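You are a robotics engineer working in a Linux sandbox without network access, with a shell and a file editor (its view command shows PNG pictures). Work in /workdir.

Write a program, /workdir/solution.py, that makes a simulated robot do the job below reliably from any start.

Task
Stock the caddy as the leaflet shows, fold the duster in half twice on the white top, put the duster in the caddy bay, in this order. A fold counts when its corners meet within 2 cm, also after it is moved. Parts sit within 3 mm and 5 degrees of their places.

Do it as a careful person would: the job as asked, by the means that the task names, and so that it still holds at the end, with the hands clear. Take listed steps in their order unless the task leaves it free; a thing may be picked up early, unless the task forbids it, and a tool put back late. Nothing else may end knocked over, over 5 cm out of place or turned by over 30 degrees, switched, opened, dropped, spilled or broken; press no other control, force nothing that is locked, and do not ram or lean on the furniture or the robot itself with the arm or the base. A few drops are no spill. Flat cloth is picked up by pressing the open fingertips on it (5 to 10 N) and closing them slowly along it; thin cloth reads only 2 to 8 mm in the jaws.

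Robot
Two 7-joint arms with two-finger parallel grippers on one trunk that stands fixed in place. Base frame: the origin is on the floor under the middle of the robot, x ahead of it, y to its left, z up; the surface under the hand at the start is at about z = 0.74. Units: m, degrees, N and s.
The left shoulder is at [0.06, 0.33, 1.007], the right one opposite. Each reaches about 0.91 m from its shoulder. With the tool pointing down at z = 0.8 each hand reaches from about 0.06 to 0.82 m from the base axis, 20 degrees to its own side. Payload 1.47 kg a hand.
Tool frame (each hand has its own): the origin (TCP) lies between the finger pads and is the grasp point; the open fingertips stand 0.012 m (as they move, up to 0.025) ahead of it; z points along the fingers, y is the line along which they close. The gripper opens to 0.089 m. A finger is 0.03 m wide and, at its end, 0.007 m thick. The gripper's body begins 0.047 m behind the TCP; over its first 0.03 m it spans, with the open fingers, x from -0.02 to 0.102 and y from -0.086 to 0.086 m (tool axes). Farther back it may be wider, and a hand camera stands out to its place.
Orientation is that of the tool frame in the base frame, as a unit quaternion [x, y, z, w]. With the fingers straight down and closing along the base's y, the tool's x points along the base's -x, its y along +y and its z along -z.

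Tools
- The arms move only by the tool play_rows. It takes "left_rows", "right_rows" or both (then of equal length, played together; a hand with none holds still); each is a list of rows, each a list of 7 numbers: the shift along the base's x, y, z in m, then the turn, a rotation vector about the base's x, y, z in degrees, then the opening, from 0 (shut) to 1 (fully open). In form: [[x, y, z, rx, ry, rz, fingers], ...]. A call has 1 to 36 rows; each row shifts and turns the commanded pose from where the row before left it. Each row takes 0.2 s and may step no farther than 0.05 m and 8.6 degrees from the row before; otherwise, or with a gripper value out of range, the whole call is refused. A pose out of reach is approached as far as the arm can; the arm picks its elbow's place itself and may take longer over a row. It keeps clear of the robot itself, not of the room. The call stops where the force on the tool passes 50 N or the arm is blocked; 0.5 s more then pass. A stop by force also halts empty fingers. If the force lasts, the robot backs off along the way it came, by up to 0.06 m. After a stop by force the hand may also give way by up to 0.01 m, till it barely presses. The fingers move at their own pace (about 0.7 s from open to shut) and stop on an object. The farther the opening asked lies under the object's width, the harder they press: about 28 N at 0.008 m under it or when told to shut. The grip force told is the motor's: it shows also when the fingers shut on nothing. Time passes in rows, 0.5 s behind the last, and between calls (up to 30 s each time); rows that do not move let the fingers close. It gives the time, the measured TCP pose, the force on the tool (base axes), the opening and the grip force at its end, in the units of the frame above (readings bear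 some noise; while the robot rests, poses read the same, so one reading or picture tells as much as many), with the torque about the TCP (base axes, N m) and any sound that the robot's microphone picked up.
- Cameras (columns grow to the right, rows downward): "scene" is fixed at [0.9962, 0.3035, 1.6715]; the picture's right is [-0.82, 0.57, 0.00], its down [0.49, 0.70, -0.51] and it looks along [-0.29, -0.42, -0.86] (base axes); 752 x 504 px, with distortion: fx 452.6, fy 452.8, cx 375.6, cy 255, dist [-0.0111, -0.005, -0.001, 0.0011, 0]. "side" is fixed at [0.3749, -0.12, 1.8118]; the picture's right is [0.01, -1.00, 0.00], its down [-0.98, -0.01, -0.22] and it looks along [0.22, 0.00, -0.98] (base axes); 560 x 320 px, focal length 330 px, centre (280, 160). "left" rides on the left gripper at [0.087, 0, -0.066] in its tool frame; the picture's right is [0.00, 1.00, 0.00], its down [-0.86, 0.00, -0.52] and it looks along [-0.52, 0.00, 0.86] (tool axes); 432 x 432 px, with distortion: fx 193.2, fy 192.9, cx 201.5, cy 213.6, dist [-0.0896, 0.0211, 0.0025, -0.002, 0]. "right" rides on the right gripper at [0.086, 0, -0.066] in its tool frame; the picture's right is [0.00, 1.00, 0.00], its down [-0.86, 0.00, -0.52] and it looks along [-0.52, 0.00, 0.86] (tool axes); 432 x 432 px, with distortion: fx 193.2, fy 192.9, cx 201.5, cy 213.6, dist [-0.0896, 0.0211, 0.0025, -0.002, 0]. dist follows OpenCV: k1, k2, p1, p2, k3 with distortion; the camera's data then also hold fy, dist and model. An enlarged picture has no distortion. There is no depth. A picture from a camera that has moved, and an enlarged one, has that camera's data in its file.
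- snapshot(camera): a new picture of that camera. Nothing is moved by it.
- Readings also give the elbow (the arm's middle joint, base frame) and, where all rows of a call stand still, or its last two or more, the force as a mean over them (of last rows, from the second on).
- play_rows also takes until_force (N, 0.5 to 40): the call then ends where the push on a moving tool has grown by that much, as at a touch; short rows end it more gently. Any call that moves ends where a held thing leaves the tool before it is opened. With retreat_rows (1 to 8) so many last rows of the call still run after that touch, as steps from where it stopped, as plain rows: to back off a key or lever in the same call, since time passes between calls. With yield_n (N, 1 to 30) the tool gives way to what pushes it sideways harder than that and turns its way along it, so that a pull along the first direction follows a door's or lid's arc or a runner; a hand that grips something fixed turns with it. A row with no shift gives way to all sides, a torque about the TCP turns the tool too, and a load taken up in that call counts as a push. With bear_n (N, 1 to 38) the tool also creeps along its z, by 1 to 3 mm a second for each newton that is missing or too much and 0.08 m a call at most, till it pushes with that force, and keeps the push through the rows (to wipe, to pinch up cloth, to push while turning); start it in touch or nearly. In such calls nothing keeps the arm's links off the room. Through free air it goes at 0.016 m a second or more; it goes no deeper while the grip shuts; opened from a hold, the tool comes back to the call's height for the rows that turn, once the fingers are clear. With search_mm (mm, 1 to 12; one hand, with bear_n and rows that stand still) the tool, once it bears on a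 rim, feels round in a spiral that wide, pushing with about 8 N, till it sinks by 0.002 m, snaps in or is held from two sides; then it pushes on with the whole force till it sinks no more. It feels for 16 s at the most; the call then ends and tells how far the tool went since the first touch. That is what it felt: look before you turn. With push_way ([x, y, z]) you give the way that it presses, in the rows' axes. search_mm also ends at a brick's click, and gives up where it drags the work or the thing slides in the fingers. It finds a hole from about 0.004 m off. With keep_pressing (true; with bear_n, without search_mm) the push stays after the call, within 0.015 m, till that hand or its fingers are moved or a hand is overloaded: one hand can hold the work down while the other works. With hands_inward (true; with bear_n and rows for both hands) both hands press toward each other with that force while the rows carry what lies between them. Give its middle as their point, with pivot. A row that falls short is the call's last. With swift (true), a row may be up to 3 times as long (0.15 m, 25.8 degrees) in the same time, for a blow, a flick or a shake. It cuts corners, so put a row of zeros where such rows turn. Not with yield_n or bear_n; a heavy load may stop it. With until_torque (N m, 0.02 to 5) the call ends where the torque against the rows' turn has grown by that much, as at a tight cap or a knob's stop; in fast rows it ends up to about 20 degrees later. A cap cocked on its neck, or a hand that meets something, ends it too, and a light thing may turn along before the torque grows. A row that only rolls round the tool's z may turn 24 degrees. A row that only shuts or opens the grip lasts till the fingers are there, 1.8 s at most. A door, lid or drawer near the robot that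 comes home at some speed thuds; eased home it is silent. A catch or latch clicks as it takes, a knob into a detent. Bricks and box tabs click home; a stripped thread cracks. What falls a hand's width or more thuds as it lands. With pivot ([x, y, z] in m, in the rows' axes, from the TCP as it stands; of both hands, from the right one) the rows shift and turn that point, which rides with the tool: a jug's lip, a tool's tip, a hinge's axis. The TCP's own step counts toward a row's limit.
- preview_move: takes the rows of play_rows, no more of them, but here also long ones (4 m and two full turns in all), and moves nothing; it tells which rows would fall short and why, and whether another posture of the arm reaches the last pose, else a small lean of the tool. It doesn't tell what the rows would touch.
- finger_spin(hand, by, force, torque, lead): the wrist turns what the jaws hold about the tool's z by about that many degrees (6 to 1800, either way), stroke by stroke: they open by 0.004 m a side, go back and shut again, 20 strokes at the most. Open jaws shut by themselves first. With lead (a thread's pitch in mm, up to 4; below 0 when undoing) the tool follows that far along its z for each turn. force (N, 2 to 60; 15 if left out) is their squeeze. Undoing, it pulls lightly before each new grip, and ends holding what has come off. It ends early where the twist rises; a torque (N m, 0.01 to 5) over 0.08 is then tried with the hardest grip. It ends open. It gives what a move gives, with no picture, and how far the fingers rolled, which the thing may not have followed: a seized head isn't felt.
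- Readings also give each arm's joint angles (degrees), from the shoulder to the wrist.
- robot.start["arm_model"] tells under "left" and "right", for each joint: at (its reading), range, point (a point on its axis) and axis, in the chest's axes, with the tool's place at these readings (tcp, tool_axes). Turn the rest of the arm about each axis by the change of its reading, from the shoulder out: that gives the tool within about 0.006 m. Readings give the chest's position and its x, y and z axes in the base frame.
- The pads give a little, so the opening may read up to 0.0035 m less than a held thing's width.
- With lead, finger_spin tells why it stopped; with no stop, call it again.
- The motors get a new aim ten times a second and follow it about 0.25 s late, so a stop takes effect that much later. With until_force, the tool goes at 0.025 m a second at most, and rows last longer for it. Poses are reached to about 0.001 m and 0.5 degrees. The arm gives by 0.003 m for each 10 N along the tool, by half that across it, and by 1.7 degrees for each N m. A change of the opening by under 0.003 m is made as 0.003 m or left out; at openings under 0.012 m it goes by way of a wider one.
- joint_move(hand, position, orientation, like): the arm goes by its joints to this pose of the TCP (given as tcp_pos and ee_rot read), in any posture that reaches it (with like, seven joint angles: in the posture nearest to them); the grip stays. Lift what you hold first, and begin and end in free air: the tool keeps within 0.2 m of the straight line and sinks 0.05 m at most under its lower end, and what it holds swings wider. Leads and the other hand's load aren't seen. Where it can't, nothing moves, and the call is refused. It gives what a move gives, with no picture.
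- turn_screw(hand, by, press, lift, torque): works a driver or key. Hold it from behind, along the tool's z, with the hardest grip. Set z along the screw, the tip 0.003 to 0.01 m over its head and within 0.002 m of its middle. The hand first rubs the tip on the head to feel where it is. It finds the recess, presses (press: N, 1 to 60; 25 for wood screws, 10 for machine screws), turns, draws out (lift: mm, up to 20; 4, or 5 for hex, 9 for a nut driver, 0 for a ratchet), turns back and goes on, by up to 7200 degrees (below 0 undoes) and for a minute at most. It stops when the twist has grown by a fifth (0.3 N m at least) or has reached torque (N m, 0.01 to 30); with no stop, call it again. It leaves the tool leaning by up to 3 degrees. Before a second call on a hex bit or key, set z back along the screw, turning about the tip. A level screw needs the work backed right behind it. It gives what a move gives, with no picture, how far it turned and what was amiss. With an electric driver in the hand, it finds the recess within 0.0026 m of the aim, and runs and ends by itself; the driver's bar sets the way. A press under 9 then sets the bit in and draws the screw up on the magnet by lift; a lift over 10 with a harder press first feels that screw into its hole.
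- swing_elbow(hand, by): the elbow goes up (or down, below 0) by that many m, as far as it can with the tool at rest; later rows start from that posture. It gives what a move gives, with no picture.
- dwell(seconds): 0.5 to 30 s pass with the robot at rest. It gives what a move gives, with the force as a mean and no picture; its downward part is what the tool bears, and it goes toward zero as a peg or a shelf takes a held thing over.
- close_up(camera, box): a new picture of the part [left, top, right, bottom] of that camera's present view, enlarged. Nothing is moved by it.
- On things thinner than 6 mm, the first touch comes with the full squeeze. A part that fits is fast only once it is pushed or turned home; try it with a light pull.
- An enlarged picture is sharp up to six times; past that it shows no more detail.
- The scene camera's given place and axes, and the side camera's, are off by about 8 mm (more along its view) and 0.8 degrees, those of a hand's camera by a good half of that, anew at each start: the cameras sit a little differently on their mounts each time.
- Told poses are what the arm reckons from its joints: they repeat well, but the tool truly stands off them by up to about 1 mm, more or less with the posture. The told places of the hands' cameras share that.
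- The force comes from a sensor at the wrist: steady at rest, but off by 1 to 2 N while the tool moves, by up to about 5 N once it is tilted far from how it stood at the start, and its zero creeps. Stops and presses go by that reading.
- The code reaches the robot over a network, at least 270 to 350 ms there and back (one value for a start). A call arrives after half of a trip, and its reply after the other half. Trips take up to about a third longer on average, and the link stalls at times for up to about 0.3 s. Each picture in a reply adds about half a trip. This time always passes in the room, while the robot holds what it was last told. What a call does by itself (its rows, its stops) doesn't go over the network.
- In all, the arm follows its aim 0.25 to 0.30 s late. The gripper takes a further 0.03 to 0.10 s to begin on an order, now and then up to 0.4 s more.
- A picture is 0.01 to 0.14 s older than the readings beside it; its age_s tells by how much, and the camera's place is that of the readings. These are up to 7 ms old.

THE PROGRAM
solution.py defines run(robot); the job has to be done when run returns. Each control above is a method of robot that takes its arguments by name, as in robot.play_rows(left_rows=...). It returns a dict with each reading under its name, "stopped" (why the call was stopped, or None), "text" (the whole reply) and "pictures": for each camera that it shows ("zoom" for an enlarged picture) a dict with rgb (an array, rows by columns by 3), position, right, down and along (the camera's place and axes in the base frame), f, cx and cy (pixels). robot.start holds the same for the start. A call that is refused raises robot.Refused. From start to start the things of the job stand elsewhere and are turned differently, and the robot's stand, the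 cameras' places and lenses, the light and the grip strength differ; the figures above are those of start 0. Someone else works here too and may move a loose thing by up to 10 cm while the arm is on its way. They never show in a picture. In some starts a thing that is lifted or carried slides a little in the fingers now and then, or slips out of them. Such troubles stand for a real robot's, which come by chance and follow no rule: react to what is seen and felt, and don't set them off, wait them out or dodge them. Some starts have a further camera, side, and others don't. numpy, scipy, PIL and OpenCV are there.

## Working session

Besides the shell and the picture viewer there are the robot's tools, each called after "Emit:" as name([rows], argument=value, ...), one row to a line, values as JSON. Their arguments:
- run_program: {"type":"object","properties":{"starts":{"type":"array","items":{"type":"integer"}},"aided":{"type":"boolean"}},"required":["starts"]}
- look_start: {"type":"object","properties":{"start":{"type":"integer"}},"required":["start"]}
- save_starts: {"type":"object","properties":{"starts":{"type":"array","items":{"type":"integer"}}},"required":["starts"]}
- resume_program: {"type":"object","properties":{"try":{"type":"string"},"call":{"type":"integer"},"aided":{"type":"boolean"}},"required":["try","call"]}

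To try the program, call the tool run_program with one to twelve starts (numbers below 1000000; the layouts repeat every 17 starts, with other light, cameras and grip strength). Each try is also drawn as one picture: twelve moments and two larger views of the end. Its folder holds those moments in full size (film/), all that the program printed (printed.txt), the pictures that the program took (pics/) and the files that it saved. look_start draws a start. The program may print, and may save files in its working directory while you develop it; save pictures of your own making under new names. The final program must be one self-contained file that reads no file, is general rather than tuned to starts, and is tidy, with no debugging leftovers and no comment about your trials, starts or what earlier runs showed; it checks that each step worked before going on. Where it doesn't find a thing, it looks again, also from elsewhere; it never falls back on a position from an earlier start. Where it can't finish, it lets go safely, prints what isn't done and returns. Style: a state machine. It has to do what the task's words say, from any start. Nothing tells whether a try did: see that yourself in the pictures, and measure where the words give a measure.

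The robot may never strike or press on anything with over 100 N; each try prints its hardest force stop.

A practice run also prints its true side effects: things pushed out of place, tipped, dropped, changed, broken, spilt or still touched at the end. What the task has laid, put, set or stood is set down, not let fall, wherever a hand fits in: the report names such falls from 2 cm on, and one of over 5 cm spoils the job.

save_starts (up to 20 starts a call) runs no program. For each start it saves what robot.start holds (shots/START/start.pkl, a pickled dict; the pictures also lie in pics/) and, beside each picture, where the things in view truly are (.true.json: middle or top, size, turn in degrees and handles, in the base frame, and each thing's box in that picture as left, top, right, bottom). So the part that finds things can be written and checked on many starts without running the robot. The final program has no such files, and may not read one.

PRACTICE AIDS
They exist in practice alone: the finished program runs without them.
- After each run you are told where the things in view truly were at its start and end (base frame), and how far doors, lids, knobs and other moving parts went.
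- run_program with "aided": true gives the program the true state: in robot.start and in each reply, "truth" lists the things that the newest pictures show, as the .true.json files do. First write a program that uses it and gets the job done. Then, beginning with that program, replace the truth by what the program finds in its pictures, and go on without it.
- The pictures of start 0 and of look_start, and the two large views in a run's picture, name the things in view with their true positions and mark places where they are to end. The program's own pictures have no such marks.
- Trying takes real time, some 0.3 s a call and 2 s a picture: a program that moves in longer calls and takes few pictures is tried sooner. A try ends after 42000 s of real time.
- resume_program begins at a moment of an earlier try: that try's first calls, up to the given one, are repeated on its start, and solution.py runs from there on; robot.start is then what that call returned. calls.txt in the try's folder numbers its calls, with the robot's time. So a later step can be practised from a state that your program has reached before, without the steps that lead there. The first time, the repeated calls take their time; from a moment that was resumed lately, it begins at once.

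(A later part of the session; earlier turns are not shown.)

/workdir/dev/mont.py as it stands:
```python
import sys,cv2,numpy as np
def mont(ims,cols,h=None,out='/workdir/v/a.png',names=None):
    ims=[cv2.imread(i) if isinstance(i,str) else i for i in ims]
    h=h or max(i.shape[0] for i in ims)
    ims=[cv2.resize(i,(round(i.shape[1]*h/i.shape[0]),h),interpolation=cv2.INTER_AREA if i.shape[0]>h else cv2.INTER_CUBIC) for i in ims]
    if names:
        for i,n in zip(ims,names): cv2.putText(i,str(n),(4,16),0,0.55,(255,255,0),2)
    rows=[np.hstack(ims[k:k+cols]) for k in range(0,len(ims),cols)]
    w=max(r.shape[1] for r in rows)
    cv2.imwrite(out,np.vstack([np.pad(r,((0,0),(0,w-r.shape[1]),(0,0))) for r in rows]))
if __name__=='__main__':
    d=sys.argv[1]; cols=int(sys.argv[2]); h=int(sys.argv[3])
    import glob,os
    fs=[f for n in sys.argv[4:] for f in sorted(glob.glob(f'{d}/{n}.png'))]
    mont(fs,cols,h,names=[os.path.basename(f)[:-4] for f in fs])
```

```bash
cd /workdir/dev; cat rig.py dbg.py res.py e4.py off.py mk ll show
```

```text
# ---------------------------------------------------------------- the robot

SHORT = "fell short"


class Trouble(Exception):
    """A step did not work out."""


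class Rig:
    """The two arms and their cameras, moved by poses instead of rows."""

    def __init__(self, robot):
        self.robot = robot
        self.state = dict(robot.start)
        self.asked = {s: FULL_GAP for s in SIDES}
        self.lens = {s: dict(robot.start["pictures"][s]) for s in SIDES}
        self.white = {s: None for s in SIDES}
        self.mount = {s: np.zeros(6) for s in SIDES}
        model = robot.start["arm_model"]
        chest = np.array(robot.start["chest position"]), np.array(robot.start["chest axes"])
        self.shoulder = {s: chest[0] + np.array(model[s]["point"][0]) @ chest[1] for s in SIDES}
        self.bias = {s: tool_pose(self.lens[s])[0] - self.state[s + "_tcp_pos"] for s in SIDES}

    def call(self, name, **arguments):
        reply = getattr(self.robot, name)(**arguments)
        self.state.update(reply)
        return reply

    def pos(self, side):
        return self.bias[side] + self.state[side + "_tcp_pos"]

    def axes(self, side):
        return Rotation.from_quat(self.state[side + "_ee_rot"]).as_matrix()

    def force(self, side):
        return np.array(self.state[side + "_force"], float)

    def gap(self, side):
        return self.state[side + "_finger_gap"]

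    def azimuth(self, side, point):
        return bearing_of(np.asarray(point)[:2] - self.shoulder[side][:2])

    def slack(self, side, tcp, axes):
        """By how much the arm is longer than this pose needs."""
        wrist = tcp - 0.247 * axes[:, 2] - self.shoulder[side]
        along = wrist @ axes[:, 2]
        return 0.646 - math.hypot(np.linalg.norm(wrist - along * axes[:, 2]) - 0.076, along)

    def move(self, speed=0.22, spin=40.0, least=1, settle=0, left=None, right=None, **options):
        """Plays straight legs through (position, axes, gap) waypoints; None keeps a value. Gives why it stopped."""
        legs, goals = {}, {}
        for side, way in (("left", left), ("right", right)):
            if way is not None:
                poses = [(self.pos(side), self.axes(side), self.asked[side])]
                for point in way:
                    point = tuple(point) + (None,) * (3 - len(point))
                    poses.append(tuple(old if new is None else new for old, new in zip(poses[-1], point)))
                goals[side] = poses[-1]
                legs[side] = [(np.asarray(b[0], float) - a[0], turn_between(a[1], b[1]), a[2], b[2])
                              for a, b in zip(poses, poses[1:])]
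        counts = [max(least, *(math.ceil(max(np.linalg.norm(shift) / speed, np.linalg.norm(twist) / spin) / 0.2)
                               for shift, twist, _, _ in both)) for both in zip(*legs.values())]
        rows = {}
        for side, way in legs.items():
            rows[side] = [[*map(float, shift / n), *map(float, twist / n),
                           float(np.clip((a + (b - a) * (i + 1) / n) / FULL_GAP, 0, 1))]
                          for (shift, twist, a, b), n in zip(way, counts) for i in range(n)]
            rows[side] += [[0.0] * 6 + rows[side][-1][6:]] * settle
        for i in range(0, sum(counts) + settle, 36):
            reply = self.call("play_rows", **{s + "_rows": r[i:i + 36] for s, r in rows.items()}, **options)
            for side in rows:
                self.asked[side] = rows[side][i:i + 36][-1][6] * FULL_GAP
            if "left the tool" in (reply["stopped"] or ""):
                raise Trouble("something slipped out of the fingers")
            if reply["stopped"]:
                return reply["stopped"]
        for side, (tcp, axes, _) in goals.items():
            off = np.linalg.norm(self.pos(side) - tcp), np.linalg.norm(turn_between(self.axes(side), axes))
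            if "bear_n" not in options and (off[0] > 0.005 or off[1] > 2.5):
                return SHORT
        return None

    def go(self, side, *way, **options):
        return self.move(**{side: way}, **options)

    def grip(self, side, gap, rows=1):
        return self.go(side, (None, None, gap), least=rows, settle=1)

    def swing(self, side, tcp, axes):
        """Goes to a pose in free air by the joints, ending with the elbow up and a little outward."""
        inward = self.azimuth(side, tcp) * (-1 if side == "left" else 1)
        like = [inward + 35, 15, -40, 115, 25, 45, -15]
        try:
            self.call("joint_move", hand=side, position=[float(v) for v in tcp], like=like,
                      orientation=Rotation.from_matrix(axes).as_quat().tolist())
        except self.robot.Refused:
            self.go(side, (tcp, axes))

    def flipped(self, side):
        """Whether the wrist has bent over backward, which shortens the arm's reach."""
        joints = self.state[side + "_joint angles"]
        return joints[5] < 0 or abs(joints[4]) > 140

    def travel(self, side, tcp, axes, gap=None, safe=0.0, **options):
        """A straight move through free air; an awkward posture is first mended at the height `safe`."""
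        if not self.flipped(side) and not self.go(side, (tcp, axes, gap), **options) and not self.flipped(side):
            return
        here = self.pos(side)
        self.go(side, (at_height(here, max(here[2], safe)),))
        self.swing(side, at_height(tcp, max(tcp[2], safe)), axes)
        if self.go(side, (tcp, axes, gap), **options):
            raise Trouble("a pose was not reached")

    def look(self, side, at=None):
        """A picture by a hand's camera, enlarged to just hold the points `at`."""
        if at is None:
            picture = self.call("snapshot", camera=side)["pictures"][side]
        else:
            R = self.axes(side)
            right, down, along = (R @ CAMERA_AXES).T
            lens = dict(self.lens[side], position=self.pos(side) + R @ CAMERA_AT, right=right, down=down, along=along)
            size = np.array(lens["rgb"].shape[1::-1])
            px = np.clip(View(lens, 0.0, np.ones(3), self.mount[side]).project(np.reshape(at, (-1, 3))), 0, size)
            half = np.clip(np.ptp(px, axis=0).max() / 2 + 4, size.min() / 12, size.min() * 0.4)
            middle = np.clip((px.min(0) + px.max(0)) / 2, half, size - half)
            box = [int(v) for v in (*(middle - half), *(middle + half))]
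            picture = self.call("close_up", camera=side, box=box)["pictures"]["zoom"]
        view = View(picture, self.gap(side), self.white[side], self.mount[side])
        self.white[side] = view.white
        tcp, axes = tool_pose(picture)
        self.state[side + "_tcp_pos"] = tcp - self.bias[side]
        self.state[side + "_ee_rot"] = Rotation.from_matrix(axes).as_quat()
        return view


def eye_pose(eye, yaw, lean=LEAN):
    """The tool pose that puts the camera at `eye`."""
    axes = tool_axes(yaw, lean)
    return np.asarray(eye, float) - axes @ CAMERA_AT, axes


def aim_pose(target, distance, yaw, lean=LEAN):
    """The tool pose that shows `target` a little above the picture's middle, clear of the fingers."""
    camera = tool_axes(yaw, lean) @ CAMERA_AXES
    return eye_pose(target - distance * unit(camera[:, 2] - 0.25 * camera[:, 1]), yaw, lean)


def around(point, radius):
    return np.asarray(point, float) + radius * spokes(8)


@functools.lru_cache(None)
def hand_points(gap):
    """Points on the fingers, their links, the gripper's body and the camera, in the tool's axes."""
    tip = tip_length(gap)
    profile = [(0, 0), (0.007, 0), (0.007, 0.012), (0.013, 0.013), (0.013, 0.026), (0.015, 0.04), (0.03, 0.055),
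               (0.046, 0.07), (0, 0.02)]
    points = [(x, s * (gap / 2 + out), tip - back) for out, back in profile for s in (1, -1)
              for x in np.linspace(-0.015, 0.015, 5)]
    body = [(-0.024, -0.041, 0.05), (0.03, -0.041, 0.05), (0.102, -0.047, 0.025), (-0.06, -0.085, 0.04), (-0.06, -0.12, 0.04)]
    return np.array(points + [(x, y, z) for x, z, half in body for y in np.linspace(-half, half, 7)])


import pickle, os, traceback
np.set_printoptions(precision=4, suppress=True, linewidth=250)
T0 = time.time()
LOG = open('log.txt', 'a')
DBG = dict(pic=0, call=0, truth=None, rig=None)
def note(*a):
    print('  #', *[round(float(x), 4) if isinstance(x, (float, np.floating)) else x for x in a], file=LOG, flush=True)
def duster():
    for t in DBG['truth'] or []:
        if t['name'] == 'duster':
            return t
_call, _look = Rig.call, Rig.look
def call(self, name, **kw):
    DBG['rig'] = self
    try:
        r = _call(self, name, **kw)
    except Exception as e:
        print('REFUSED', name, e, file=LOG, flush=True); DBG['call'] += 1
        raise
    DBG['call'] += 1
    if r.get('truth'): DBG['truth'] = r['truth']
    if r.get('pictures'):
        DBG['pic'] = DBG['call']
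        p = dict(list(r['pictures'].values())[0]); os.makedirs('c', exist_ok=True)
        cv2.imwrite('c/%03d.png' % DBG['pic'], p.pop('rgb')[:, :, ::-1], [cv2.IMWRITE_PNG_COMPRESSION, 1]); pickle.dump(p, open('c/%03d.pkl' % DBG['pic'], 'wb'))
    else:
        s = self.state
        hs = [h for h in SIDES if h + '_rows' in kw or kw.get('hand') == h] or SIDES
        ex = [l[:170] for l in r['text'].split('\n') if not l.startswith(('time_s', 'left_', 'right_', 'chest')) and 'joints allow' not in l and 'changed by as much' not in l]
        print(DBG['call'], name[:5], 't%s/%.0f' % (s['time_s'], time.time() - T0), *['|%s%s F%s g%.1f/%.0f J%s' % (h[0], self.pos(h), self.force(h), 1e3 * self.gap(h), s[h + '_grasp_force'], np.round(s[h + '_joint angles']).astype(int).tolist()) for h in hs], 'TOUCH' if 'changed by as much' in r['text'] else '', ex or '', file=LOG, flush=True)
    return r
def look(self, side, at=None):
    v = _look(self, side, at)
    pickle.dump(dict(gap=v.gap, white=v.white, mount=self.mount[side], side=side, truth=DBG['truth'], state={k: x for k, x in self.state.items() if k not in ('pictures', 'arm_model', 'text')}), open('c/m%03d.pkl' % DBG['pic'], 'wb'))
    d = duster()
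    print(DBG['call'], 'pic', side, (d['own_corners'], d['lies_open']) if d and DBG.get('cloth') else '', file=LOG, flush=True)
    return v
Rig.call, Rig.look = call, look
def scene(rig, cam='scene', box=None):
    rig.call('close_up', camera=cam, box=box) if box else rig.call('snapshot', camera=cam)
    d = duster()
    print(DBG['call'], 'pic', cam, (d['own_corners'], d['lies_open']) if d else '', file=LOG, flush=True)

def resumed(robot, start=3):
    class R: pass
    R.start = pickle.load(open(f'/workdir/shots/{start}/start.pkl', 'rb'))
    rig = Rig(R); rig.robot = robot; rig.state.update(robot.start)
    for s in SIDES: rig.asked[s] = rig.gap(s) if rig.gap(s) > 0.015 else 0.0
    b = Bench(rig)
    d = glob.glob(f'/workdir/runs/011_start{start}')[0]
    m = pickle.load(open(sorted(glob.glob(d + '/c/m*.pkl'))[-1], 'rb'))
    rig.mount['right'], rig.white['right'] = m['mount'], m['white']
    b.caddy = Caddy([0.857, -0.375, 0.768], 0.0); b.front = (0.5, 0.0)
    b.seated = {(k, i) for k in KINDS for i in k.seats}
    DBG['cloth'] = True; DBG['truth'] = robot.start.get('truth'); DBG['call'] = DBG.get('first', 188)
    return rig, b
import glob
def own():
    return np.array(duster()['own_corners'])
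def pinch(rig, side, xy, yaw, lean=0, gap=0.05, top=0.74):
    ax = tool_axes(yaw, lean)
    rig.travel(side, at_height(xy, top + 0.10), ax, gap, 0.93)
    rig.go(side, (at_height(xy, top + 0.04),))
    rig.go(side, (at_height(xy, top + 0.005),), until_force=4)
    rig.go(side, (None, None, 0.0), least=8, bear_n=6)
def side_look(rig, side, target, yaw, dist=0.4, lean=110):
    rig.travel(side, *aim_pose(np.array(target), dist, yaw, lean), None, 0.95)
    return rig.look(side)
def fwd(axes, deg): return turn([0, -deg, 0]) @ axes
def touch_tcp(xy, ax, gap, top=0.74):
    tip = tip_length(gap)
    lean = abs(ax[2, 0])
    off = ax @ [-0.014 * np.sign(ax[2, 0]) * min(1, lean / 0.2), 0, tip]
    return at_height(xy, top) - off
def pinch2(rig, gap=0.04, rows=6, force=6, **spots):
    goal = {s: (touch_tcp(xy, ax, gap), ax) for s, (xy, ax) in spots.items()}
    for s, (p, ax) in goal.items():
        rig.travel(s, p + 0.07 * UP, ax, gap, 0.93)
    for s, (p, ax) in goal.items():
        rig.go(s, (p + 0.012 * UP,))
        rig.go(s, (p - 0.01 * UP,), until_force=4)
        rig.go(s, (None, None, 0.0), least=rows, bear_n=force, push_way=[0, 0, -1])
        rig.grip(s, 0.0)
        rig.go(s, (rig.pos(s) + 0.006 * UP,))
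def top_view(rig, b, side='right', at=(0.67, 0.0)):
    rig.travel(side, *eye_pose([at[0] - 0.03, at[1], 1.08], 0), FULL_GAP, 0.95); rig.look(side, around([at[0], at[1], 0.74], 0.27))
def pinch3(rig, side, corner, along, across, ax, gap=0.028, inset=0.008, depth=0.016, rows=5, force=6):
    """closes along `along` (pointing into the cloth); inner finger stays."""
    lean = abs(ax[2, 0]) > 0.05
    mid = corner + (inset + gap / 2) * along + across * (depth - (0.006 if lean else 0.015))
    p = touch_tcp(mid, ax, gap)
    rig.travel(side, p + 0.07 * UP, ax, gap, 0.93)
    rig.go(side, (p + 0.012 * UP,))
    rig.go(side, (p - 0.01 * UP,), until_force=4)
    rig.go(side, (rig.pos(side) + along * gap / 2, None, 0.0), least=rows, bear_n=force, push_way=[0, 0, -1])
    rig.go(side, (rig.pos(side) + 0.008 * UP,), settle=2)
def dirs(i, j, k):
    c = own(); return c[i], unit(at_height(c[j] - c[i], 0)), unit(at_height(c[k] - c[i], 0))
def pinch4(rig, side, corner, along, across, ax, gap=0.036, inset=0.005, depth=0.022, force=6, keep=0.5):
    lean = abs(ax[2, 0]) > 0.05
    mid = corner + (inset + gap / 2) * along + across * (depth - (0.006 if lean else 0.015))
    p = touch_tcp(mid, ax, gap)
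    rig.travel(side, p + 0.07 * UP, ax, gap, 0.93)
    rig.go(side, (p + 0.012 * UP,))
    rig.go(side, (p - 0.01 * UP,), until_force=4)
    rig.go(side, (rig.pos(side) + along * (gap - 0.013) * keep, None, 0.013), least=3, bear_n=force, push_way=[0, 0, -1])
    rig.go(side, (None, None, 0.0), bear_n=force, push_way=[0, 0, -1])
    rig.go(side, (rig.pos(side) + 0.008 * UP,))
def both(rig, y, *way, mid=0.03, **kw):
    return rig.move(left=[([x, mid + y, z], fwd(tool_axes(90, 0), l)) for x, z, l in way], right=[([x, mid - y, z], fwd(tool_axes(-90, 0), l)) for x, z, l in way], **kw)
def pinch5(rig, gap=0.044, force=8, **spots):
    goal = {s: (touch_tcp(xy, ax, gap), ax) for s, (xy, ax) in spots.items()}
    for s, (p, ax) in goal.items():
        rig.travel(s, p + 0.07 * UP, ax, gap, 0.93)
    rig.move(**{s: [(p + 0.008 * UP, ax)] for s, (p, ax) in goal.items()}, speed=0.1)
    rig.move(**{s: [(None,)] for s in goal}, least=3, bear_n=force, push_way=[0, 0, -1])
    rig.move(**{s: [(None, None, 0.0)] for s in goal}, least=5, bear_n=force, push_way=[0, 0, -1])
    rig.move(**{s: [(rig.pos(s) + 0.008 * UP,)] for s in goal}, settle=2)
def pair(mid, psi, half, lean=0, sl=0, sr=0):
    e = heading(psi + 90); F = turn(-lean * e); mid = np.array(mid, float)
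    return (mid + half * e, F @ tool_axes(psi + 90, sl)), (mid - half * e, F @ tool_axes(psi - 90, sr))
def duo(rig, *poses, **kw):
    return rig.move(left=[p[0] for p in poses], right=[p[1] for p in poses], **kw)
def release(rig, gap=0.04, sides=SIDES):
    rig.move(**{s: [(None, None, gap)] for s in sides}, least=4)
    rig.move(**{s: [(rig.pos(s) + 0.08 * UP,)] for s in sides})
def tips(mid, psi, half, lean=0, sl=0, sr=0):
    return tuple((p - 0.022 * a[:, 2], a) for p, a in pair(mid, psi, half, lean, sl, sr))
def gaps(rig, tag, psi=0, cam='scene'):
    rig.call('snapshot', camera=cam); c = own(); B = np.array([heading(psi), heading(psi + 90), UP])
    note('GAP', tag, np.round(1e3 * B @ (c[0] - c[1])).astype(int), np.round(1e3 * B @ (c[3] - c[2])).astype(int), np.round(c.mean(0), 3), round(1e3 * math.dist(c[0], c[3])), round(1e3 * math.dist(c[1], c[2])))
def prev(rig, tag, **goal):
    rows = {s + '_rows': [[*map(float, p - rig.pos(s)), *map(float, turn_between(rig.axes(s), a)), 0.5]] for s, (p, a) in goal.items()}
    try: t = rig.robot.preview_move(**rows)['text']
    except Exception as e: t = 'REF ' + str(e)
    DBG['call'] += 1
    note('PREV', tag, t[:230].replace('\n', ' '))
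def four(rig, tag, cam='scene', box=None):
    rig.call('close_up', camera=cam, box=box) if box else rig.call('snapshot', camera=cam)
    c = own(); m = c.mean(0)
    note('FOUR', tag, np.round(m, 3), np.round(1e3 * (c - m)).astype(int).tolist(), 'max', round(1e3 * max(math.dist(a, b) for a in c for b in c)), duster()['lies_open'])
def back_off(rig, sides=SIDES, gap=0.02):
    rig.move(**{s: [(None, None, gap)] for s in sides}, least=3)
    rig.move(**{s: [(rig.pos(s) - 0.06 * rig.axes(s)[:, 2],), (rig.pos(s) - 0.06 * rig.axes(s)[:, 2] + 0.06 * UP,)] for s in sides}, speed=0.08)
def stock_all(rig, b):
    st = Stocker(b)
    b.find_caddy(); b.calibrate(); b.survey(False)
    fails = 0
    while fails < 9:
        todo = [(k, i) for k in KINDS for i in k.seats if (k, i) not in b.seated]
        if not todo:
            st.check(); break
        kind, index = todo[0]
        try:
            part = st.choose(kind)
            if part and not part.lying:
                st.pick(part); st.place(index)
            elif part:
                fails += 1; st.right(part); b.survey(False)
            else:
                fails += 1; b.survey(True)
        except Trouble as e:
            note('TROUBLE', e); fails += 1
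            if st.holds(): st.put_aside()
            elif st.held: st.let_go()
            b.survey(False)
    b.rise('right', 0.14); b.park('right')
def run(robot):
    rig = Rig(robot)
    b = Bench(rig)
    try:
        stock_all(rig, b)
    except Exception:
        note(traceback.format_exc())
    finally:
        print('seated', len(b.seated))
import sys,pickle,glob,os,json
for _f in ['base','cam','caddy','parts','cloth']:
    if os.path.exists(f'/workdir/dev/{_f}.py'): exec(open(f'/workdir/dev/{_f}.py').read())
sys.path.insert(0,'/workdir/dev')
from mont import mont
np.set_printoptions(precision=4, suppress=True, linewidth=200)
def load(f,side='right',white=None,mount=np.zeros(6)):
    d=pickle.load(open(f,'rb')); v=View(d['pic'],d['state'][side+'_finger_gap'],white,mount); v.state=d['state']; return v
def grid(im,x0,y0,res,step,sx=1,sy=1):
    im=im.copy()
    for k in range(-200,200):
        u=int(round((k*step-x0)*sx/res)); v=int(round((k*step-y0)*sy/res))
        if 0<=u<im.shape[1]:
            im[:,u]=im[:,u]*0.6+np.array([0,255,255])*0.4; cv2.putText(im,'%g'%round(k*step*1000),(u+2,10),0,0.35,(255,0,0),1)
        if 0<=v<im.shape[0]:
            im[v]=im[v]*0.6+np.array([0,255,255])*0.4; cv2.putText(im,'%g'%round(k*step*1000),(2,v-2),0,0.35,(255,0,0),1)
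    return im
def gray(a,lo,hi): return cv2.cvtColor(np.clip((a-lo)/(hi-lo)*255,0,255).astype(np.uint8),cv2.COLOR_GRAY2BGR)
def pic(run,n):
    d=glob.glob(f'/workdir/runs/{run}*')[0]
    p=pickle.load(open(f'{d}/c/{n:03d}.pkl','rb')); p['rgb']=cv2.imread(f'{d}/c/{n:03d}.png')[:,:,::-1]
    m=pickle.load(open(f'{d}/c/m{n:03d}.pkl','rb')) if os.path.exists(f'{d}/c/m{n:03d}.pkl') else dict(gap=0.089,white=None,mount=np.zeros(6))
    v=View(p,m['gap'],m['white'],m['mount']); v.meta=m; return v
def note(*a): pass
#!/bin/bash
cd /workdir/dev; cat "$@" > ../solution.py; python3 -m py_compile ../solution.py && date
#!/bin/bash
# compact log
cat /workdir/runs/$1*/log.txt | sed -E 's/ J\[[^]]*\]//g; s/ +/ /g; s/(\.[0-9]{3})[0-9]+/\1/g; s/play_ t/t/; s/\], \[/][/g; s/\b0\././g; s/, /,/g' | grep -E "${2:-.}" | cut -c1-${3:-190}
#!/usr/bin/env python3
import sys,glob
sys.path.insert(0,'/workdir/dev')
from mont import mont
# show cols height run:n,n,a-b ...
fs=[];names=[]
for a in sys.argv[3:]:
    run,ns=a.split(':'); d=glob.glob(f'/workdir/runs/{run}')+glob.glob(f'/workdir/runs/{run}*'); d=d[0]
    for n in ns.split(','):
        for k in (range(int(n.split('-')[0]),int(n.split('-')[1])+1) if '-' in n else [int(n)]):
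            for f in glob.glob(f'{d}/c/{k:03d}.png')[:1]: fs.append(f); names.append(f"{run.split('start')[-1]}:{k}")
mont(fs,int(sys.argv[1]),int(sys.argv[2]),names=names)
```

```bash
cd /workdir/dev; cat stock.py
```

```text
# ---------------------------------------------------------------- what is on the top

Grip = collections.namedtuple("Grip", "tcp yaw lean gap width")


class Bench:
    """What is known of the top and the things on it."""

    def __init__(self, rig):
        self.rig = rig
        self.top, self.front = 0.74, None
        self.caddy, self.hand = None, "right"
        self.parts, self.seated, self.duster = [], set(), []

    def park(self, side):
        out = 1 if side == "left" else -1
        self.rig.swing(side, np.array([0.46, 0.33 * out, self.top + 0.34]), tool_axes(0, LEAN))

    def rise(self, side, height):
        here = self.rig.pos(side)
        if here[2] < self.top + height - 0.003:
            self.rig.go(side, (at_height(here, self.top + height),))

    def travel(self, tcp, axes, gap=None, **options):
        self.rig.travel(self.hand, tcp, axes, gap, self.top + 0.19, **options)

    def look_down(self, eye, yaw, at):
        """A picture of the points `at` by the working hand, from the place `eye` or as near to it as the arm gets."""
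        rig, side = self.rig, self.hand
        poses = [eye_pose(eye - back * heading(rig.azimuth(side, eye)), yaw, lean)
                 for back in np.arange(0, 0.4, 0.02) for lean in (LEAN, 40)]
        self.rise(side, 0.11)
        self.travel(*next(pose for pose in poses if rig.slack(side, *pose) > 0.005), FULL_GAP)
        return rig.look(side, at)

    def find_caddy(self):
        rig, views = self.rig, []
        for side in SIDES:
            self.rise(side, 0.2)
            self.park(side)
            rig.grip(side, FULL_GAP)
            views.append(rig.look(side))
        for x, y in ((0.6, -0.35), (0.6, 0.35), (0.6, 0.0), (None, None)):
            self.caddy = find_caddy(views, self.top)
            if self.caddy is not None:
                self.hand = "left" if self.caddy.origin[1] > 0 else "right"
                return
            if x is not None:
                side = "left" if y > 0 else "right"
                rig.go(side, ([x, y, self.top + 0.3], tool_axes(0, LEAN)))
                views.append(rig.look(side))
                self.park(side)
        raise Trouble("the caddy was not found")

    def block_corners(self):
        return self.caddy.world([[a, b, 0] for a in (-0.09, 0.035) for b in (-0.135, 0.135)])

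    def calibrate(self):
        """Learns how the working hand's camera sits, and the top's height, from several views of the block."""
        rig, side, views = self.rig, self.hand, []
        for distance, yaw, lean in ((0.21, 0, 30), (0.21, 45, 30), (0.25, 50, 48), (0.19, 0, 18), (0.21, -45, 30),
                                    (0.25, -50, 48)):
            pose = aim_pose(self.caddy.origin, distance, self.caddy.yaw + yaw, lean)
            if rig.slack(side, *pose) > 0:
                self.travel(*pose)
                views.append(rig.look(side, self.block_corners()))
        if len(views) < 3:
            raise Trouble("the caddy is out of reach")
        rough, _, _ = fit_caddy(views[:1], self.caddy, np.zeros(6))
        caddy, mount, share = fit_caddy(views, rough, np.zeros(6), True, reaches=(0.014, 0.01, 0.005, 0.0025, 0.0015))
        note("calibrated", caddy.origin, caddy.yaw, mount, share)
        if share < 0.6:
            raise Trouble("the caddy's edges were not made out")
        self.caddy, rig.mount[side], self.top = caddy, mount, caddy.origin[2] - Caddy.BLOCK

    def track_caddy(self, view, others=()):
        """Brings the caddy's pose up to date from a view of its block. Tells whether the edges fit."""
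        filled = [index for kind, index in self.seated if kind is CAPACITOR]
        for reaches in ((0.004, 0.002, 0.0015), (0.012, 0.006, 0.003, 0.0015)):
            view.hide([p.hull(0.002) for p in (*self.stocked(), *others)])
            caddy, _, share = fit_caddy([view], self.caddy, self.rig.mount[self.hand], filled=filled, reaches=reaches)
            view.hide([])
            note("caddy", caddy.origin, caddy.yaw, share)
            if share > 0.62:
                self.caddy = caddy
                return True
        return False

    def relocate_caddy(self, view):
        """Finds the caddy anew in a view from high above."""
        if not self.track_caddy(view):
            self.caddy = find_caddy([view], self.top) or self.caddy
            self.track_caddy(view)

    def seat(self, kind, index):
        """A part as it sits in its place."""
        if kind is CAPACITOR:
            return Part(kind, self.caddy.world([0, index * Caddy.PITCH, kind.pin]))
        return Part(kind, self.caddy.world([Caddy.PIN_ROW, index * Caddy.PITCH, 0]))

    def stocked(self):
        return [self.seat(*place) for place in self.seated]

    def levels(self):
        """The heights at which a loose part may rest, each with the test for where that can be."""
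        def free_block(xy):
            ok = self.caddy.on_block(xy, 0.005)
            for part in self.stocked():
                ok &= np.linalg.norm(xy - part.foot[:2], axis=-1) > 0.022
            return ok

        def free_top(xy):
            reach = np.linalg.norm(xy - self.rig.shoulder[self.hand][:2], axis=-1)
            return (self.caddy.distance(xy) > 0.008) & (self.inland(xy) > 0.004) & (reach < 0.89)

        return [(self.top, free_top),
                (self.top + Caddy.FLOOR, lambda xy: self.caddy.in_bay(xy, 0.008)), (self.top + Caddy.BLOCK, free_block)]

    def inland(self, points):
        """How far points lie behind the top's near edge."""
        return points[..., 0] - self.front[0] - self.front[1] * points[..., 1]

    def detect(self, views, low, high, level, allowed, close=False):
        """What looks like a part on a level, standing or lying."""
        standing = find_parts(views, low, high, level, allowed, 0.001 if close else 0.0015)
        for view in views:
            view.hide([] if close else [p.hull(0.002) for p in self.stocked() + standing if p.score > 0.88])
        lying = find_lying(views, low, high, level, allowed, *((0.001, 5) if close else (0.002, 10)))
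        for view in views:
            view.hide([])
        return standing + lying

    def survey(self, wide):
        """Finds the loose parts beside the caddy; if `wide`, also farther off and on the caddy."""
        out, views = 1 if self.hand == "left" else -1, []
        eyes = [(0.66, 0.2), (0.66, 0.0), (0.56, 0.1)]
        if wide:
            eyes += [(0.58, -0.16), (0.8, 0.08), (0.8, 0.36), (0.7, 0.56), (0.6, 0.38)]
        for x, y in eyes:
            eye = np.array([x, y * out, self.top + 0.33])
            views.append(self.look_down(eye, 0, at_height(eye, self.top) + [[0.3, 0, 0], [-0.15, 0.24, 0], [-0.15, -0.24, 0]]))
        self.front = self.front or find_front(views, self.top)
        if wide:
            self.relocate_caddy(views[-3])
        half = 0.55 if wide else 0.36
        low, high = [self.front[0] - 0.04, 0.1 * out - half], [0.97, 0.1 * out + half]
        finds = [p for level in self.levels()[:3 if wide else 1] for p in self.detect(views, low, high, *level)]
        self.parts = apart([p for p in finds if p.score > 0.6], lambda p: p.score - 0.2 * p.lying)
        plan = Plan(low, high, 0.012)
        yellow = plan.mean(views, self.top + 0.01, lambda view: view.yellow > 0.17)[0] > 0.6
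        heights = np.minimum(ndimage.distance_transform_edt(yellow) * plan.step, 0.065)
        self.duster = [solid(xy, self.top + z, 0.008) for xy, z in zip(plan.xy[yellow], heights[yellow])]
        note("survey", self.front, len(self.duster), [(p.kind.name, p.middle.round(3).tolist(), p.lying and round(bearing_of(p.axis)), round(float(p.score), 2)) for p in self.parts])

    def close_look(self, part, yaw):
        """Looks at a part and its neighbours from right above. Gives the part as seen, or None if it is not there."""
        view = self.look_down(at_height(part.middle, self.top + 0.215) - 0.01 * heading(yaw), yaw,
                              around(at_height(part.middle, part.level + 0.03), 0.085))
        level = min(self.levels(), key=lambda level: abs(level[0] - part.level))
        fits = [verified(p, view) for p in self.detect([view], part.middle - 0.075, part.middle + 0.075, *level, True)]
        fresh = apart([p for p in fits if p.score > 0.6])
        note("close look", [(p.kind.name, p.middle.round(4).tolist(), p.lying and round(bearing_of(p.axis)), round(float(p.score), 2)) for p in fits])
        fresh = [p.reversed() if p.lying and p.axis @ part.axis < 0 else p for p in fresh]
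        self.parts = fresh + [p for p in self.parts if p is not part and all(math.dist(p.middle[:2], q.middle[:2]) > (
            0.04 if p.lying or q.lying else 0.02) for q in fresh)]
        same = [p for p in fresh if p.kind is part.kind and math.dist(p.middle[:2], part.middle[:2]) < 0.025]
        return same[0] if same else None

    def solids(self, near, skip=None):
        """The things in the way around a place."""
        things = [p.solid() for p in self.parts + self.stocked() if p is not skip] + self.duster
        return np.array(self.caddy.solids() + [s for s in things if math.dist(s[:2], near[:2]) < 0.18])

    def slab(self):
        """The top itself, as a solid."""
        ahead = -math.degrees(math.atan(self.front[1]))
        return solid([self.front[0], 0, 0] + heading(ahead), self.top, 0.0, (1.0, 2.0), ahead)

    def best_grip(self, part, grips):
        """Of (grip, merit) pairs, the one that is best when room for the hand counts too; with its merit."""
        solids, best = self.solids(part.middle, part), (None, -np.inf)
        for grip, merit in grips:
            axes = tool_axes(grip.yaw, grip.lean)
            if merit + 0.006 < best[1] or abs(wrap(grip.yaw - self.rig.azimuth(self.hand, grip.tcp))) > 105:
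                continue
            if min(self.rig.slack(self.hand, grip.tcp + up * UP, axes) for up in (0, 0.06)) > 0.008:
                room = room_among(solids, grip.tcp + hand_points(grip.gap) @ axes.T)
                if room > 0.0005 and merit + min(room, 0.006) > best[1]:
                    best = grip, merit + min(room, 0.006)
        return best

    def upright_grips(self, part):
        """Grips with the fingers' lowest corners beside a standing part, as deep as its kind is gripped."""
        kind, straight = part.kind, self.rig.azimuth(self.hand, part.foot)
        for lean, play, yaw in itertools.product((LEAN, 40, 50), (0.006, 0.0035, 0.002), straight + np.arange(-100, 101, 5)):
            corner = tool_axes(yaw, lean) @ [-0.0142, 0, tip_length(2 * kind.radius) - 0.0005]
            tcp = part.foot + (kind.height - kind.grip_depth) * UP + (lean - 45) * 0.0002 * heading(yaw) - corner
            merit = 0.6 * play - 0.00002 * abs(yaw - (straight + self.caddy.yaw) / 2) - 0.0003 * (lean - LEAN)
            yield Grip(tcp, yaw, lean, 2 * (kind.radius + play), 2 * kind.radius), merit

    def lying_grip(self, part, quarter, lean, shift, play):
        """A grip on a lying part, across it or by its ends, with the fingers just clear of what it lies on."""
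        yaw = bearing_of(part.axis) + 90 * quarter
        axes, width = tool_axes(yaw, lean), part.kind.height if quarter % 2 else 2 * part.kind.radius
        tcp = part.middle + shift * heading(yaw)
        lowest = (tcp + hand_points(width) @ axes.T)[:, 2].min()
        return Grip(tcp + axes[:, 2] * (part.level + 0.003 - lowest) / axes[2, 2], yaw, lean, width + 2 * play, width)

    def lying_grips(self, part):
        for quarter, lean, shift, play in itertools.product(range(4), (0, LEAN, 45), (0, 0.005, -0.005, -0.01), (0.007, 0.004)):
            yield self.lying_grip(part, quarter, lean, shift, play), 0.6 * play - 0.2 * abs(shift) - 0.001 * (quarter % 2)

    def righting_grips(self, part):
        """Grips from straight above, near the upper end, that let a quarter turn stand the part up."""
        return [(self.lying_grip(part, 0, 0, 0.0075, play), 0.6 * play) for play in (0.007, 0.004)]

    def free_spot(self, held, gap, poses, far):
        """Where a held part has most room. `poses` are (place, axes, merit); gives the tool's pose there."""
        best = (-np.inf, None, None)
        for place, axes, merit in poses:
            part = held.moved(np.zeros(3), axes)
            tcp = at_height(place - part.middle, self.top - part.level)
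            if merit + far < best[0] or self.rig.slack(self.hand, tcp + 0.06 * UP, axes) < 0.015:
                continue
            solids = self.solids(place)
            hand = room_among(solids, tcp + hand_points(gap) @ axes.T)
            room = room_among(solids, at_height(tcp + part.middle, -1.0)[None]) - part.kind.radius
            if hand > 0.004 and room > 0.016 and merit + min(room, far) > best[0]:
                best = (merit + min(room, far), tcp, axes)
        if best[1] is None:
            raise Trouble("there is no room to set a part down")
        return best[1:]

    def open_places(self):
        middle = 0.1 if self.hand == "left" else -0.1
        places = Plan([self.front[0], middle - 0.2], [0.85, middle + 0.2], 0.02).at(self.top).reshape(-1, 3)
        reach = np.linalg.norm((places - self.rig.shoulder[self.hand])[:, :2], axis=1)
        return places[(self.inland(places) > 0.06) & (self.caddy.distance(places) > 0.03) & (reach > 0.53) & (reach < 0.68)]


# ---------------------------------------------------------------- handling the parts

class Stocker:
    """Takes the loose parts, stands fallen ones up and sets them in their places."""

    CARRY = 0.066

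    def __init__(self, bench):
        self.bench, self.rig = bench, bench.rig
        self.held, self.grip, self.taken_at = None, None, None

    @property
    def hand(self):
        return self.bench.hand

    def carried(self):
        return self.held.moved(self.rig.pos(self.hand), self.rig.axes(self.hand))

    def holds(self):
        return self.held is not None and -0.005 < self.rig.gap(self.hand) - self.grip.width < 0.003

    def take(self, part, grip):
        """Closes the fingers on a part, after a last look from just above it."""
        rig, bench, side = self.rig, self.bench, self.hand
        axes = tool_axes(grip.yaw, grip.lean)
        lowest = (grip.tcp + hand_points(grip.gap) @ axes.T)[:, 2].min()
        over = grip.tcp + (max(bench.top, part.level) + self.CARRY - 0.008 - lowest) * UP
        bench.travel(at_height(over, max(rig.pos(side)[2], over[2])), axes, grip.gap)
        rig.go(side, (over, axes))
        view = rig.look(side, part.hull(0.011))
        seen = verified(part, view)
        note("last look", (seen.middle - part.middle) * 1000, seen.score)
        if seen.score < 0.4 or np.linalg.norm(seen.middle - part.middle) > 0.0025:
            raise Trouble("a part was no longer where it had been seen")
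        if rig.go(side, (grip.tcp, axes), until_force=4):
            if rig.pos(side)[2] > grip.tcp[2] + 0.003:
                raise Trouble("the fingers met something on their way down")
            rig.go(side, (rig.pos(side) + 0.001 * UP,))
        rig.grip(side, grip.width - 0.01, 3)
        bench.parts = [p for p in bench.parts if p is not part]
        R = rig.axes(side)
        self.held, self.grip, self.taken_at = part.moved(-rig.pos(side) @ R, R.T), grip, part.middle
        self.held = self.held.moved([0, -self.held.middle[1], 0], np.eye(3))
        if not self.holds():
            raise Trouble("the fingers did not close on the part")

    def carry(self, tcp, axes):
        """Carries the held part to a pose or over it, no higher than the things on the way ask for."""
        rig, bench, side = self.rig, self.bench, self.hand
        start, R = rig.pos(side), rig.axes(side)
        twist, shape = turn_between(R, axes), np.vstack([hand_points(self.grip.width), self.held.hull()])
        shares = np.linspace(0, 1, 1 + math.ceil(max(math.dist(start[:2], tcp[:2]) / 0.023, np.linalg.norm(twist) / 7, 1)))
        way = [(at_height(start + t * (tcp - start), 0.0), turn(t * twist) @ R) for t in shares]
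        heights = []
        for place, turned in way:
            beside, above = offsets_from(np.vstack([bench.solids(place), bench.slab()]), place + shape @ turned.T)
            heights.append(0.009 - above[beside < 0.012].min(initial=start[2]))
        heights = np.maximum.accumulate(np.maximum(heights, start[2]))
        heights = np.r_[heights, [max(heights[-1], tcp[2])] * 2][2:]
        stopped = rig.go(side, *[(at_height(place, z), turned) for (place, turned), z in zip(way, heights)], speed=0.12)
        if not self.holds():
            raise Trouble("a part slipped out of the fingers")
        if stopped and stopped != SHORT:
            raise Trouble("the hand was stopped on its way")

    def let_go(self):
        self.rig.grip(self.hand, self.grip.width + 0.008)
        self.held = None
        self.bench.rise(self.hand, 0.125)

    def set_down(self, tcp, axes):
        """Carries the held part over, lowers it until it touches and lets go."""
        rig, side = self.rig, self.hand
        self.carry(tcp, axes)
        if rig.go(side, (tcp + 0.01 * UP, axes), speed=0.1):
            raise Trouble("the free place was not reached")
        if not self.holds() or not rig.go(side, (tcp - 0.008 * UP, axes), until_force=3):
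            raise Trouble("a part did not touch down")
        self.let_go()

    def put_aside(self):
        """Sets the held part down in a free place, the same way up as it was taken."""
        rig, side = self.rig, self.hand
        poses = [(place, tool_axes(rig.azimuth(side, place), self.grip.lean), 0.0) for place in self.bench.open_places()]
        self.set_down(*self.bench.free_spot(self.held, self.grip.width + 0.008, poses, 0.05))

    def choose(self, kind):
        """Of the parts of a kind, the one that is easiest to take, seen from close by. None if there is none."""
        bench = self.bench
        while any(p.kind is kind for p in bench.parts):
            plans = [(p, *bench.best_grip(p, [] if p.lying else bench.upright_grips(p))) for p in bench.parts if p.kind is kind]
            part, grip, _ = max(plans, key=lambda plan: max(plan[2], -1.0) + 0.03 * min(plan[0].score, 0.8))
            part = bench.close_look(part, grip.yaw if grip else self.rig.azimuth(self.hand, part.middle))
            if part:
                return part
        return None

    def pick(self, part):
        grip, _ = self.bench.best_grip(part, self.bench.upright_grips(part))
        if not grip:
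            raise Trouble(f"a {part.kind.name} stands where it cannot be taken")
        note("pick", part.kind.name, grip[1:])
        self.take(part, grip)

    def upper_end(self, part):
        """Turns what is known of a lying part so that its axis points to the end that belongs up."""
        rig, bench, side = self.rig, self.bench, self.hand
        yaw = rig.azimuth(side, part.middle)
        if part.kind is not CAPACITOR:
            return part if part.axis @ heading(yaw) > 0 else part.reversed()
        lean = 0.0
        for aside in (0.0, 0.1, -0.1):
            eye = at_height(part.middle, bench.top + 0.215) + aside * np.cross(part.axis, UP)
            lean += label_lean(part, bench.look_down(eye, yaw, part.hull(0.005)))
            note("label", lean)
            if abs(lean) > 6:
                break
        if abs(lean) < 1.5 and self.taken_at is not None:
            lean = (part.middle - self.taken_at) @ part.axis
        return part if lean >= 0 else part.reversed()

    def right(self, part):
        """Stands a fallen part up near the top's edge, or first lays it where that can be done."""
        rig, bench, side = self.rig, self.bench, self.hand
        kind, bench.parts = part.kind, [p for p in bench.parts if p is not part]
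        part = bench.close_look(self.upper_end(part), rig.azimuth(side, part.middle))
        if part is None or not part.lying:
            raise Trouble(f"the fallen {kind.name} was not found again")
        grip, _ = bench.best_grip(part, bench.righting_grips(part))
        note("right", part.middle, part.axis, grip)
        if grip:
            self.take(part, grip)
            places = [np.array([bench.front[0] + bench.front[1] * y + 0.032, y, 0]) for y in np.arange(-0.3, 0.3, 0.01)]
            ahead = -math.degrees(math.atan(bench.front[1]))
            poses = [(place, tool_axes(ahead, 90), -0.05 * abs(place[1])) for place in places if bench.caddy.distance(place) > 0.05]
            tcp, axes = bench.free_spot(self.held, grip.width + 0.008, poses, 0.04)
            self.carry(tcp + 0.02 * heading(ahead), tool_axes(ahead, 0))
            self.set_down(tcp, axes)
            rig.go(side, (at_height(tcp, bench.top + 0.19), tool_axes(ahead, LEAN)))
            return
        grip, _ = bench.best_grip(part, bench.lying_grips(part))
        note("shift", grip)
        if not grip:
            raise Trouble(f"the fallen {kind.name} cannot be taken")
        self.take(part, grip)
        twist = bearing_of(part.axis) - grip.yaw
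        turns = sorted(range(-90, 91, 30), key=lambda t: abs(wrap(t + twist)))[:2]
        poses = [(place, tool_axes(rig.azimuth(side, place) + t, grip.lean), -0.0002 * abs(wrap(t + twist)))
                 for place in bench.open_places() for t in turns]
        tcp, axes = bench.free_spot(self.held, grip.width + 0.008, poses, 0.05)
        self.taken_at = tcp + axes @ self.held.foot
        self.set_down(tcp, axes)

    def sight_held(self):
        """Looks how the held part sits in the fingers."""
        rig, side, part = self.rig, self.hand, self.carried()
        view = rig.look(side, part.hull(0.012))
        R, part = rig.axes(side), self.carried()
        for reaches in ((0.004, 0.002, 0.001), (0.008, 0.005, 0.003, 0.002, 0.001)):
            foot, axis, share = fit_part(part.kind, view, part.foot, R[:, 1], reaches)
            note("held", (foot - part.foot) * 1000, axis, share)
            if share > 0.6:
                self.held = Part(part.kind, foot, axis).moved(-rig.pos(side) @ R, R.T)
                return
        raise Trouble("the held part was not made out")

    def press_home(self, home, axes):
        """Lowers the held part; where it catches on a rim, circles it under a light push. Tells whether it is home."""
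        rig, side = self.rig, self.hand
        for radius in (0.0, 0.0008, 0.0016):
            if radius:
                middle = at_height(home, rig.pos(side)[2])
                rig.go(side, *[(p,) for p in (middle, *around(middle, radius), middle)], bear_n=7, push_way=[0, 0, -1])
            if rig.pos(side)[2] - home[2] > 0.0:
                rig.go(side, (at_height(rig.pos(side) if radius else home, home[2] - 0.006), axes), until_force=4)
            note("left", radius, (rig.pos(side) - home) * 1000, rig.force(side))
            if rig.pos(side)[2] - home[2] < 0.0015:
                return self.holds()
        return False

    def place(self, index):
        """Sets the held part in its place."""
        rig, bench, side, kind = self.rig, self.bench, self.hand, self.held.kind
        for _ in range(3):
            axes = tool_axes(bench.caddy.yaw, self.grip.lean)
            stand_off = at_height(bench.seat(kind, index).foot, bench.top + self.CARRY) - 0.028 * heading(bench.caddy.yaw)
            self.carry(stand_off - axes @ self.held.foot, axes)
            if rig.flipped(side) or np.linalg.norm(self.carried().foot - stand_off) > 0.005:
                bench.travel(stand_off - axes @ self.held.foot, axes)
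            if not bench.track_caddy(rig.look(side, bench.block_corners()), [self.carried()]):
                raise Trouble("the caddy was no longer where it had been seen")
            self.sight_held()
            seat = bench.seat(kind, index).foot
            tilt = np.degrees(np.cross(axes @ self.held.axis, UP))
            axes = tool_axes(bench.caddy.yaw, self.grip.lean)
            if np.linalg.norm(tilt) > 2.5:
                axes = turn(tilt) @ axes
            home = seat - axes @ self.held.foot
            rig.go(side, (home + (bench.top + self.CARRY - seat[2]) * UP, axes), (home + (abs(kind.pin) + 0.006) * UP,), speed=0.12)
            if self.press_home(home, axes):
                self.let_go()
                bench.seated.add((kind, index))
                return
        raise Trouble(f"a {kind.name} would not go into its place")

    def check(self):
        """Looks over the block and strikes out the places whose part is not seen in them."""
        bench = self.bench
        views = [bench.look_down(bench.caddy.world([-0.04, y, 0.21]), bench.caddy.yaw, bench.block_corners())
                 for y in (0.05, -0.05)]
        bench.relocate_caddy(views[-1])
        for kind, index in list(bench.seated):
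            seat, view = bench.seat(kind, index), views[index < 0]
            sunk = max(-kind.pin, 0.0)
            foot, _, share = fit_part(kind._replace(height=kind.height - sunk) if sunk else kind, view, seat.foot + sunk * UP)
            note("check", kind.name, index, (foot - seat.foot) * 1000, share)
            if share < 0.3 or math.dist(foot[:2], seat.foot[:2]) > 0.004:
                bench.seated.discard((kind, index))
```

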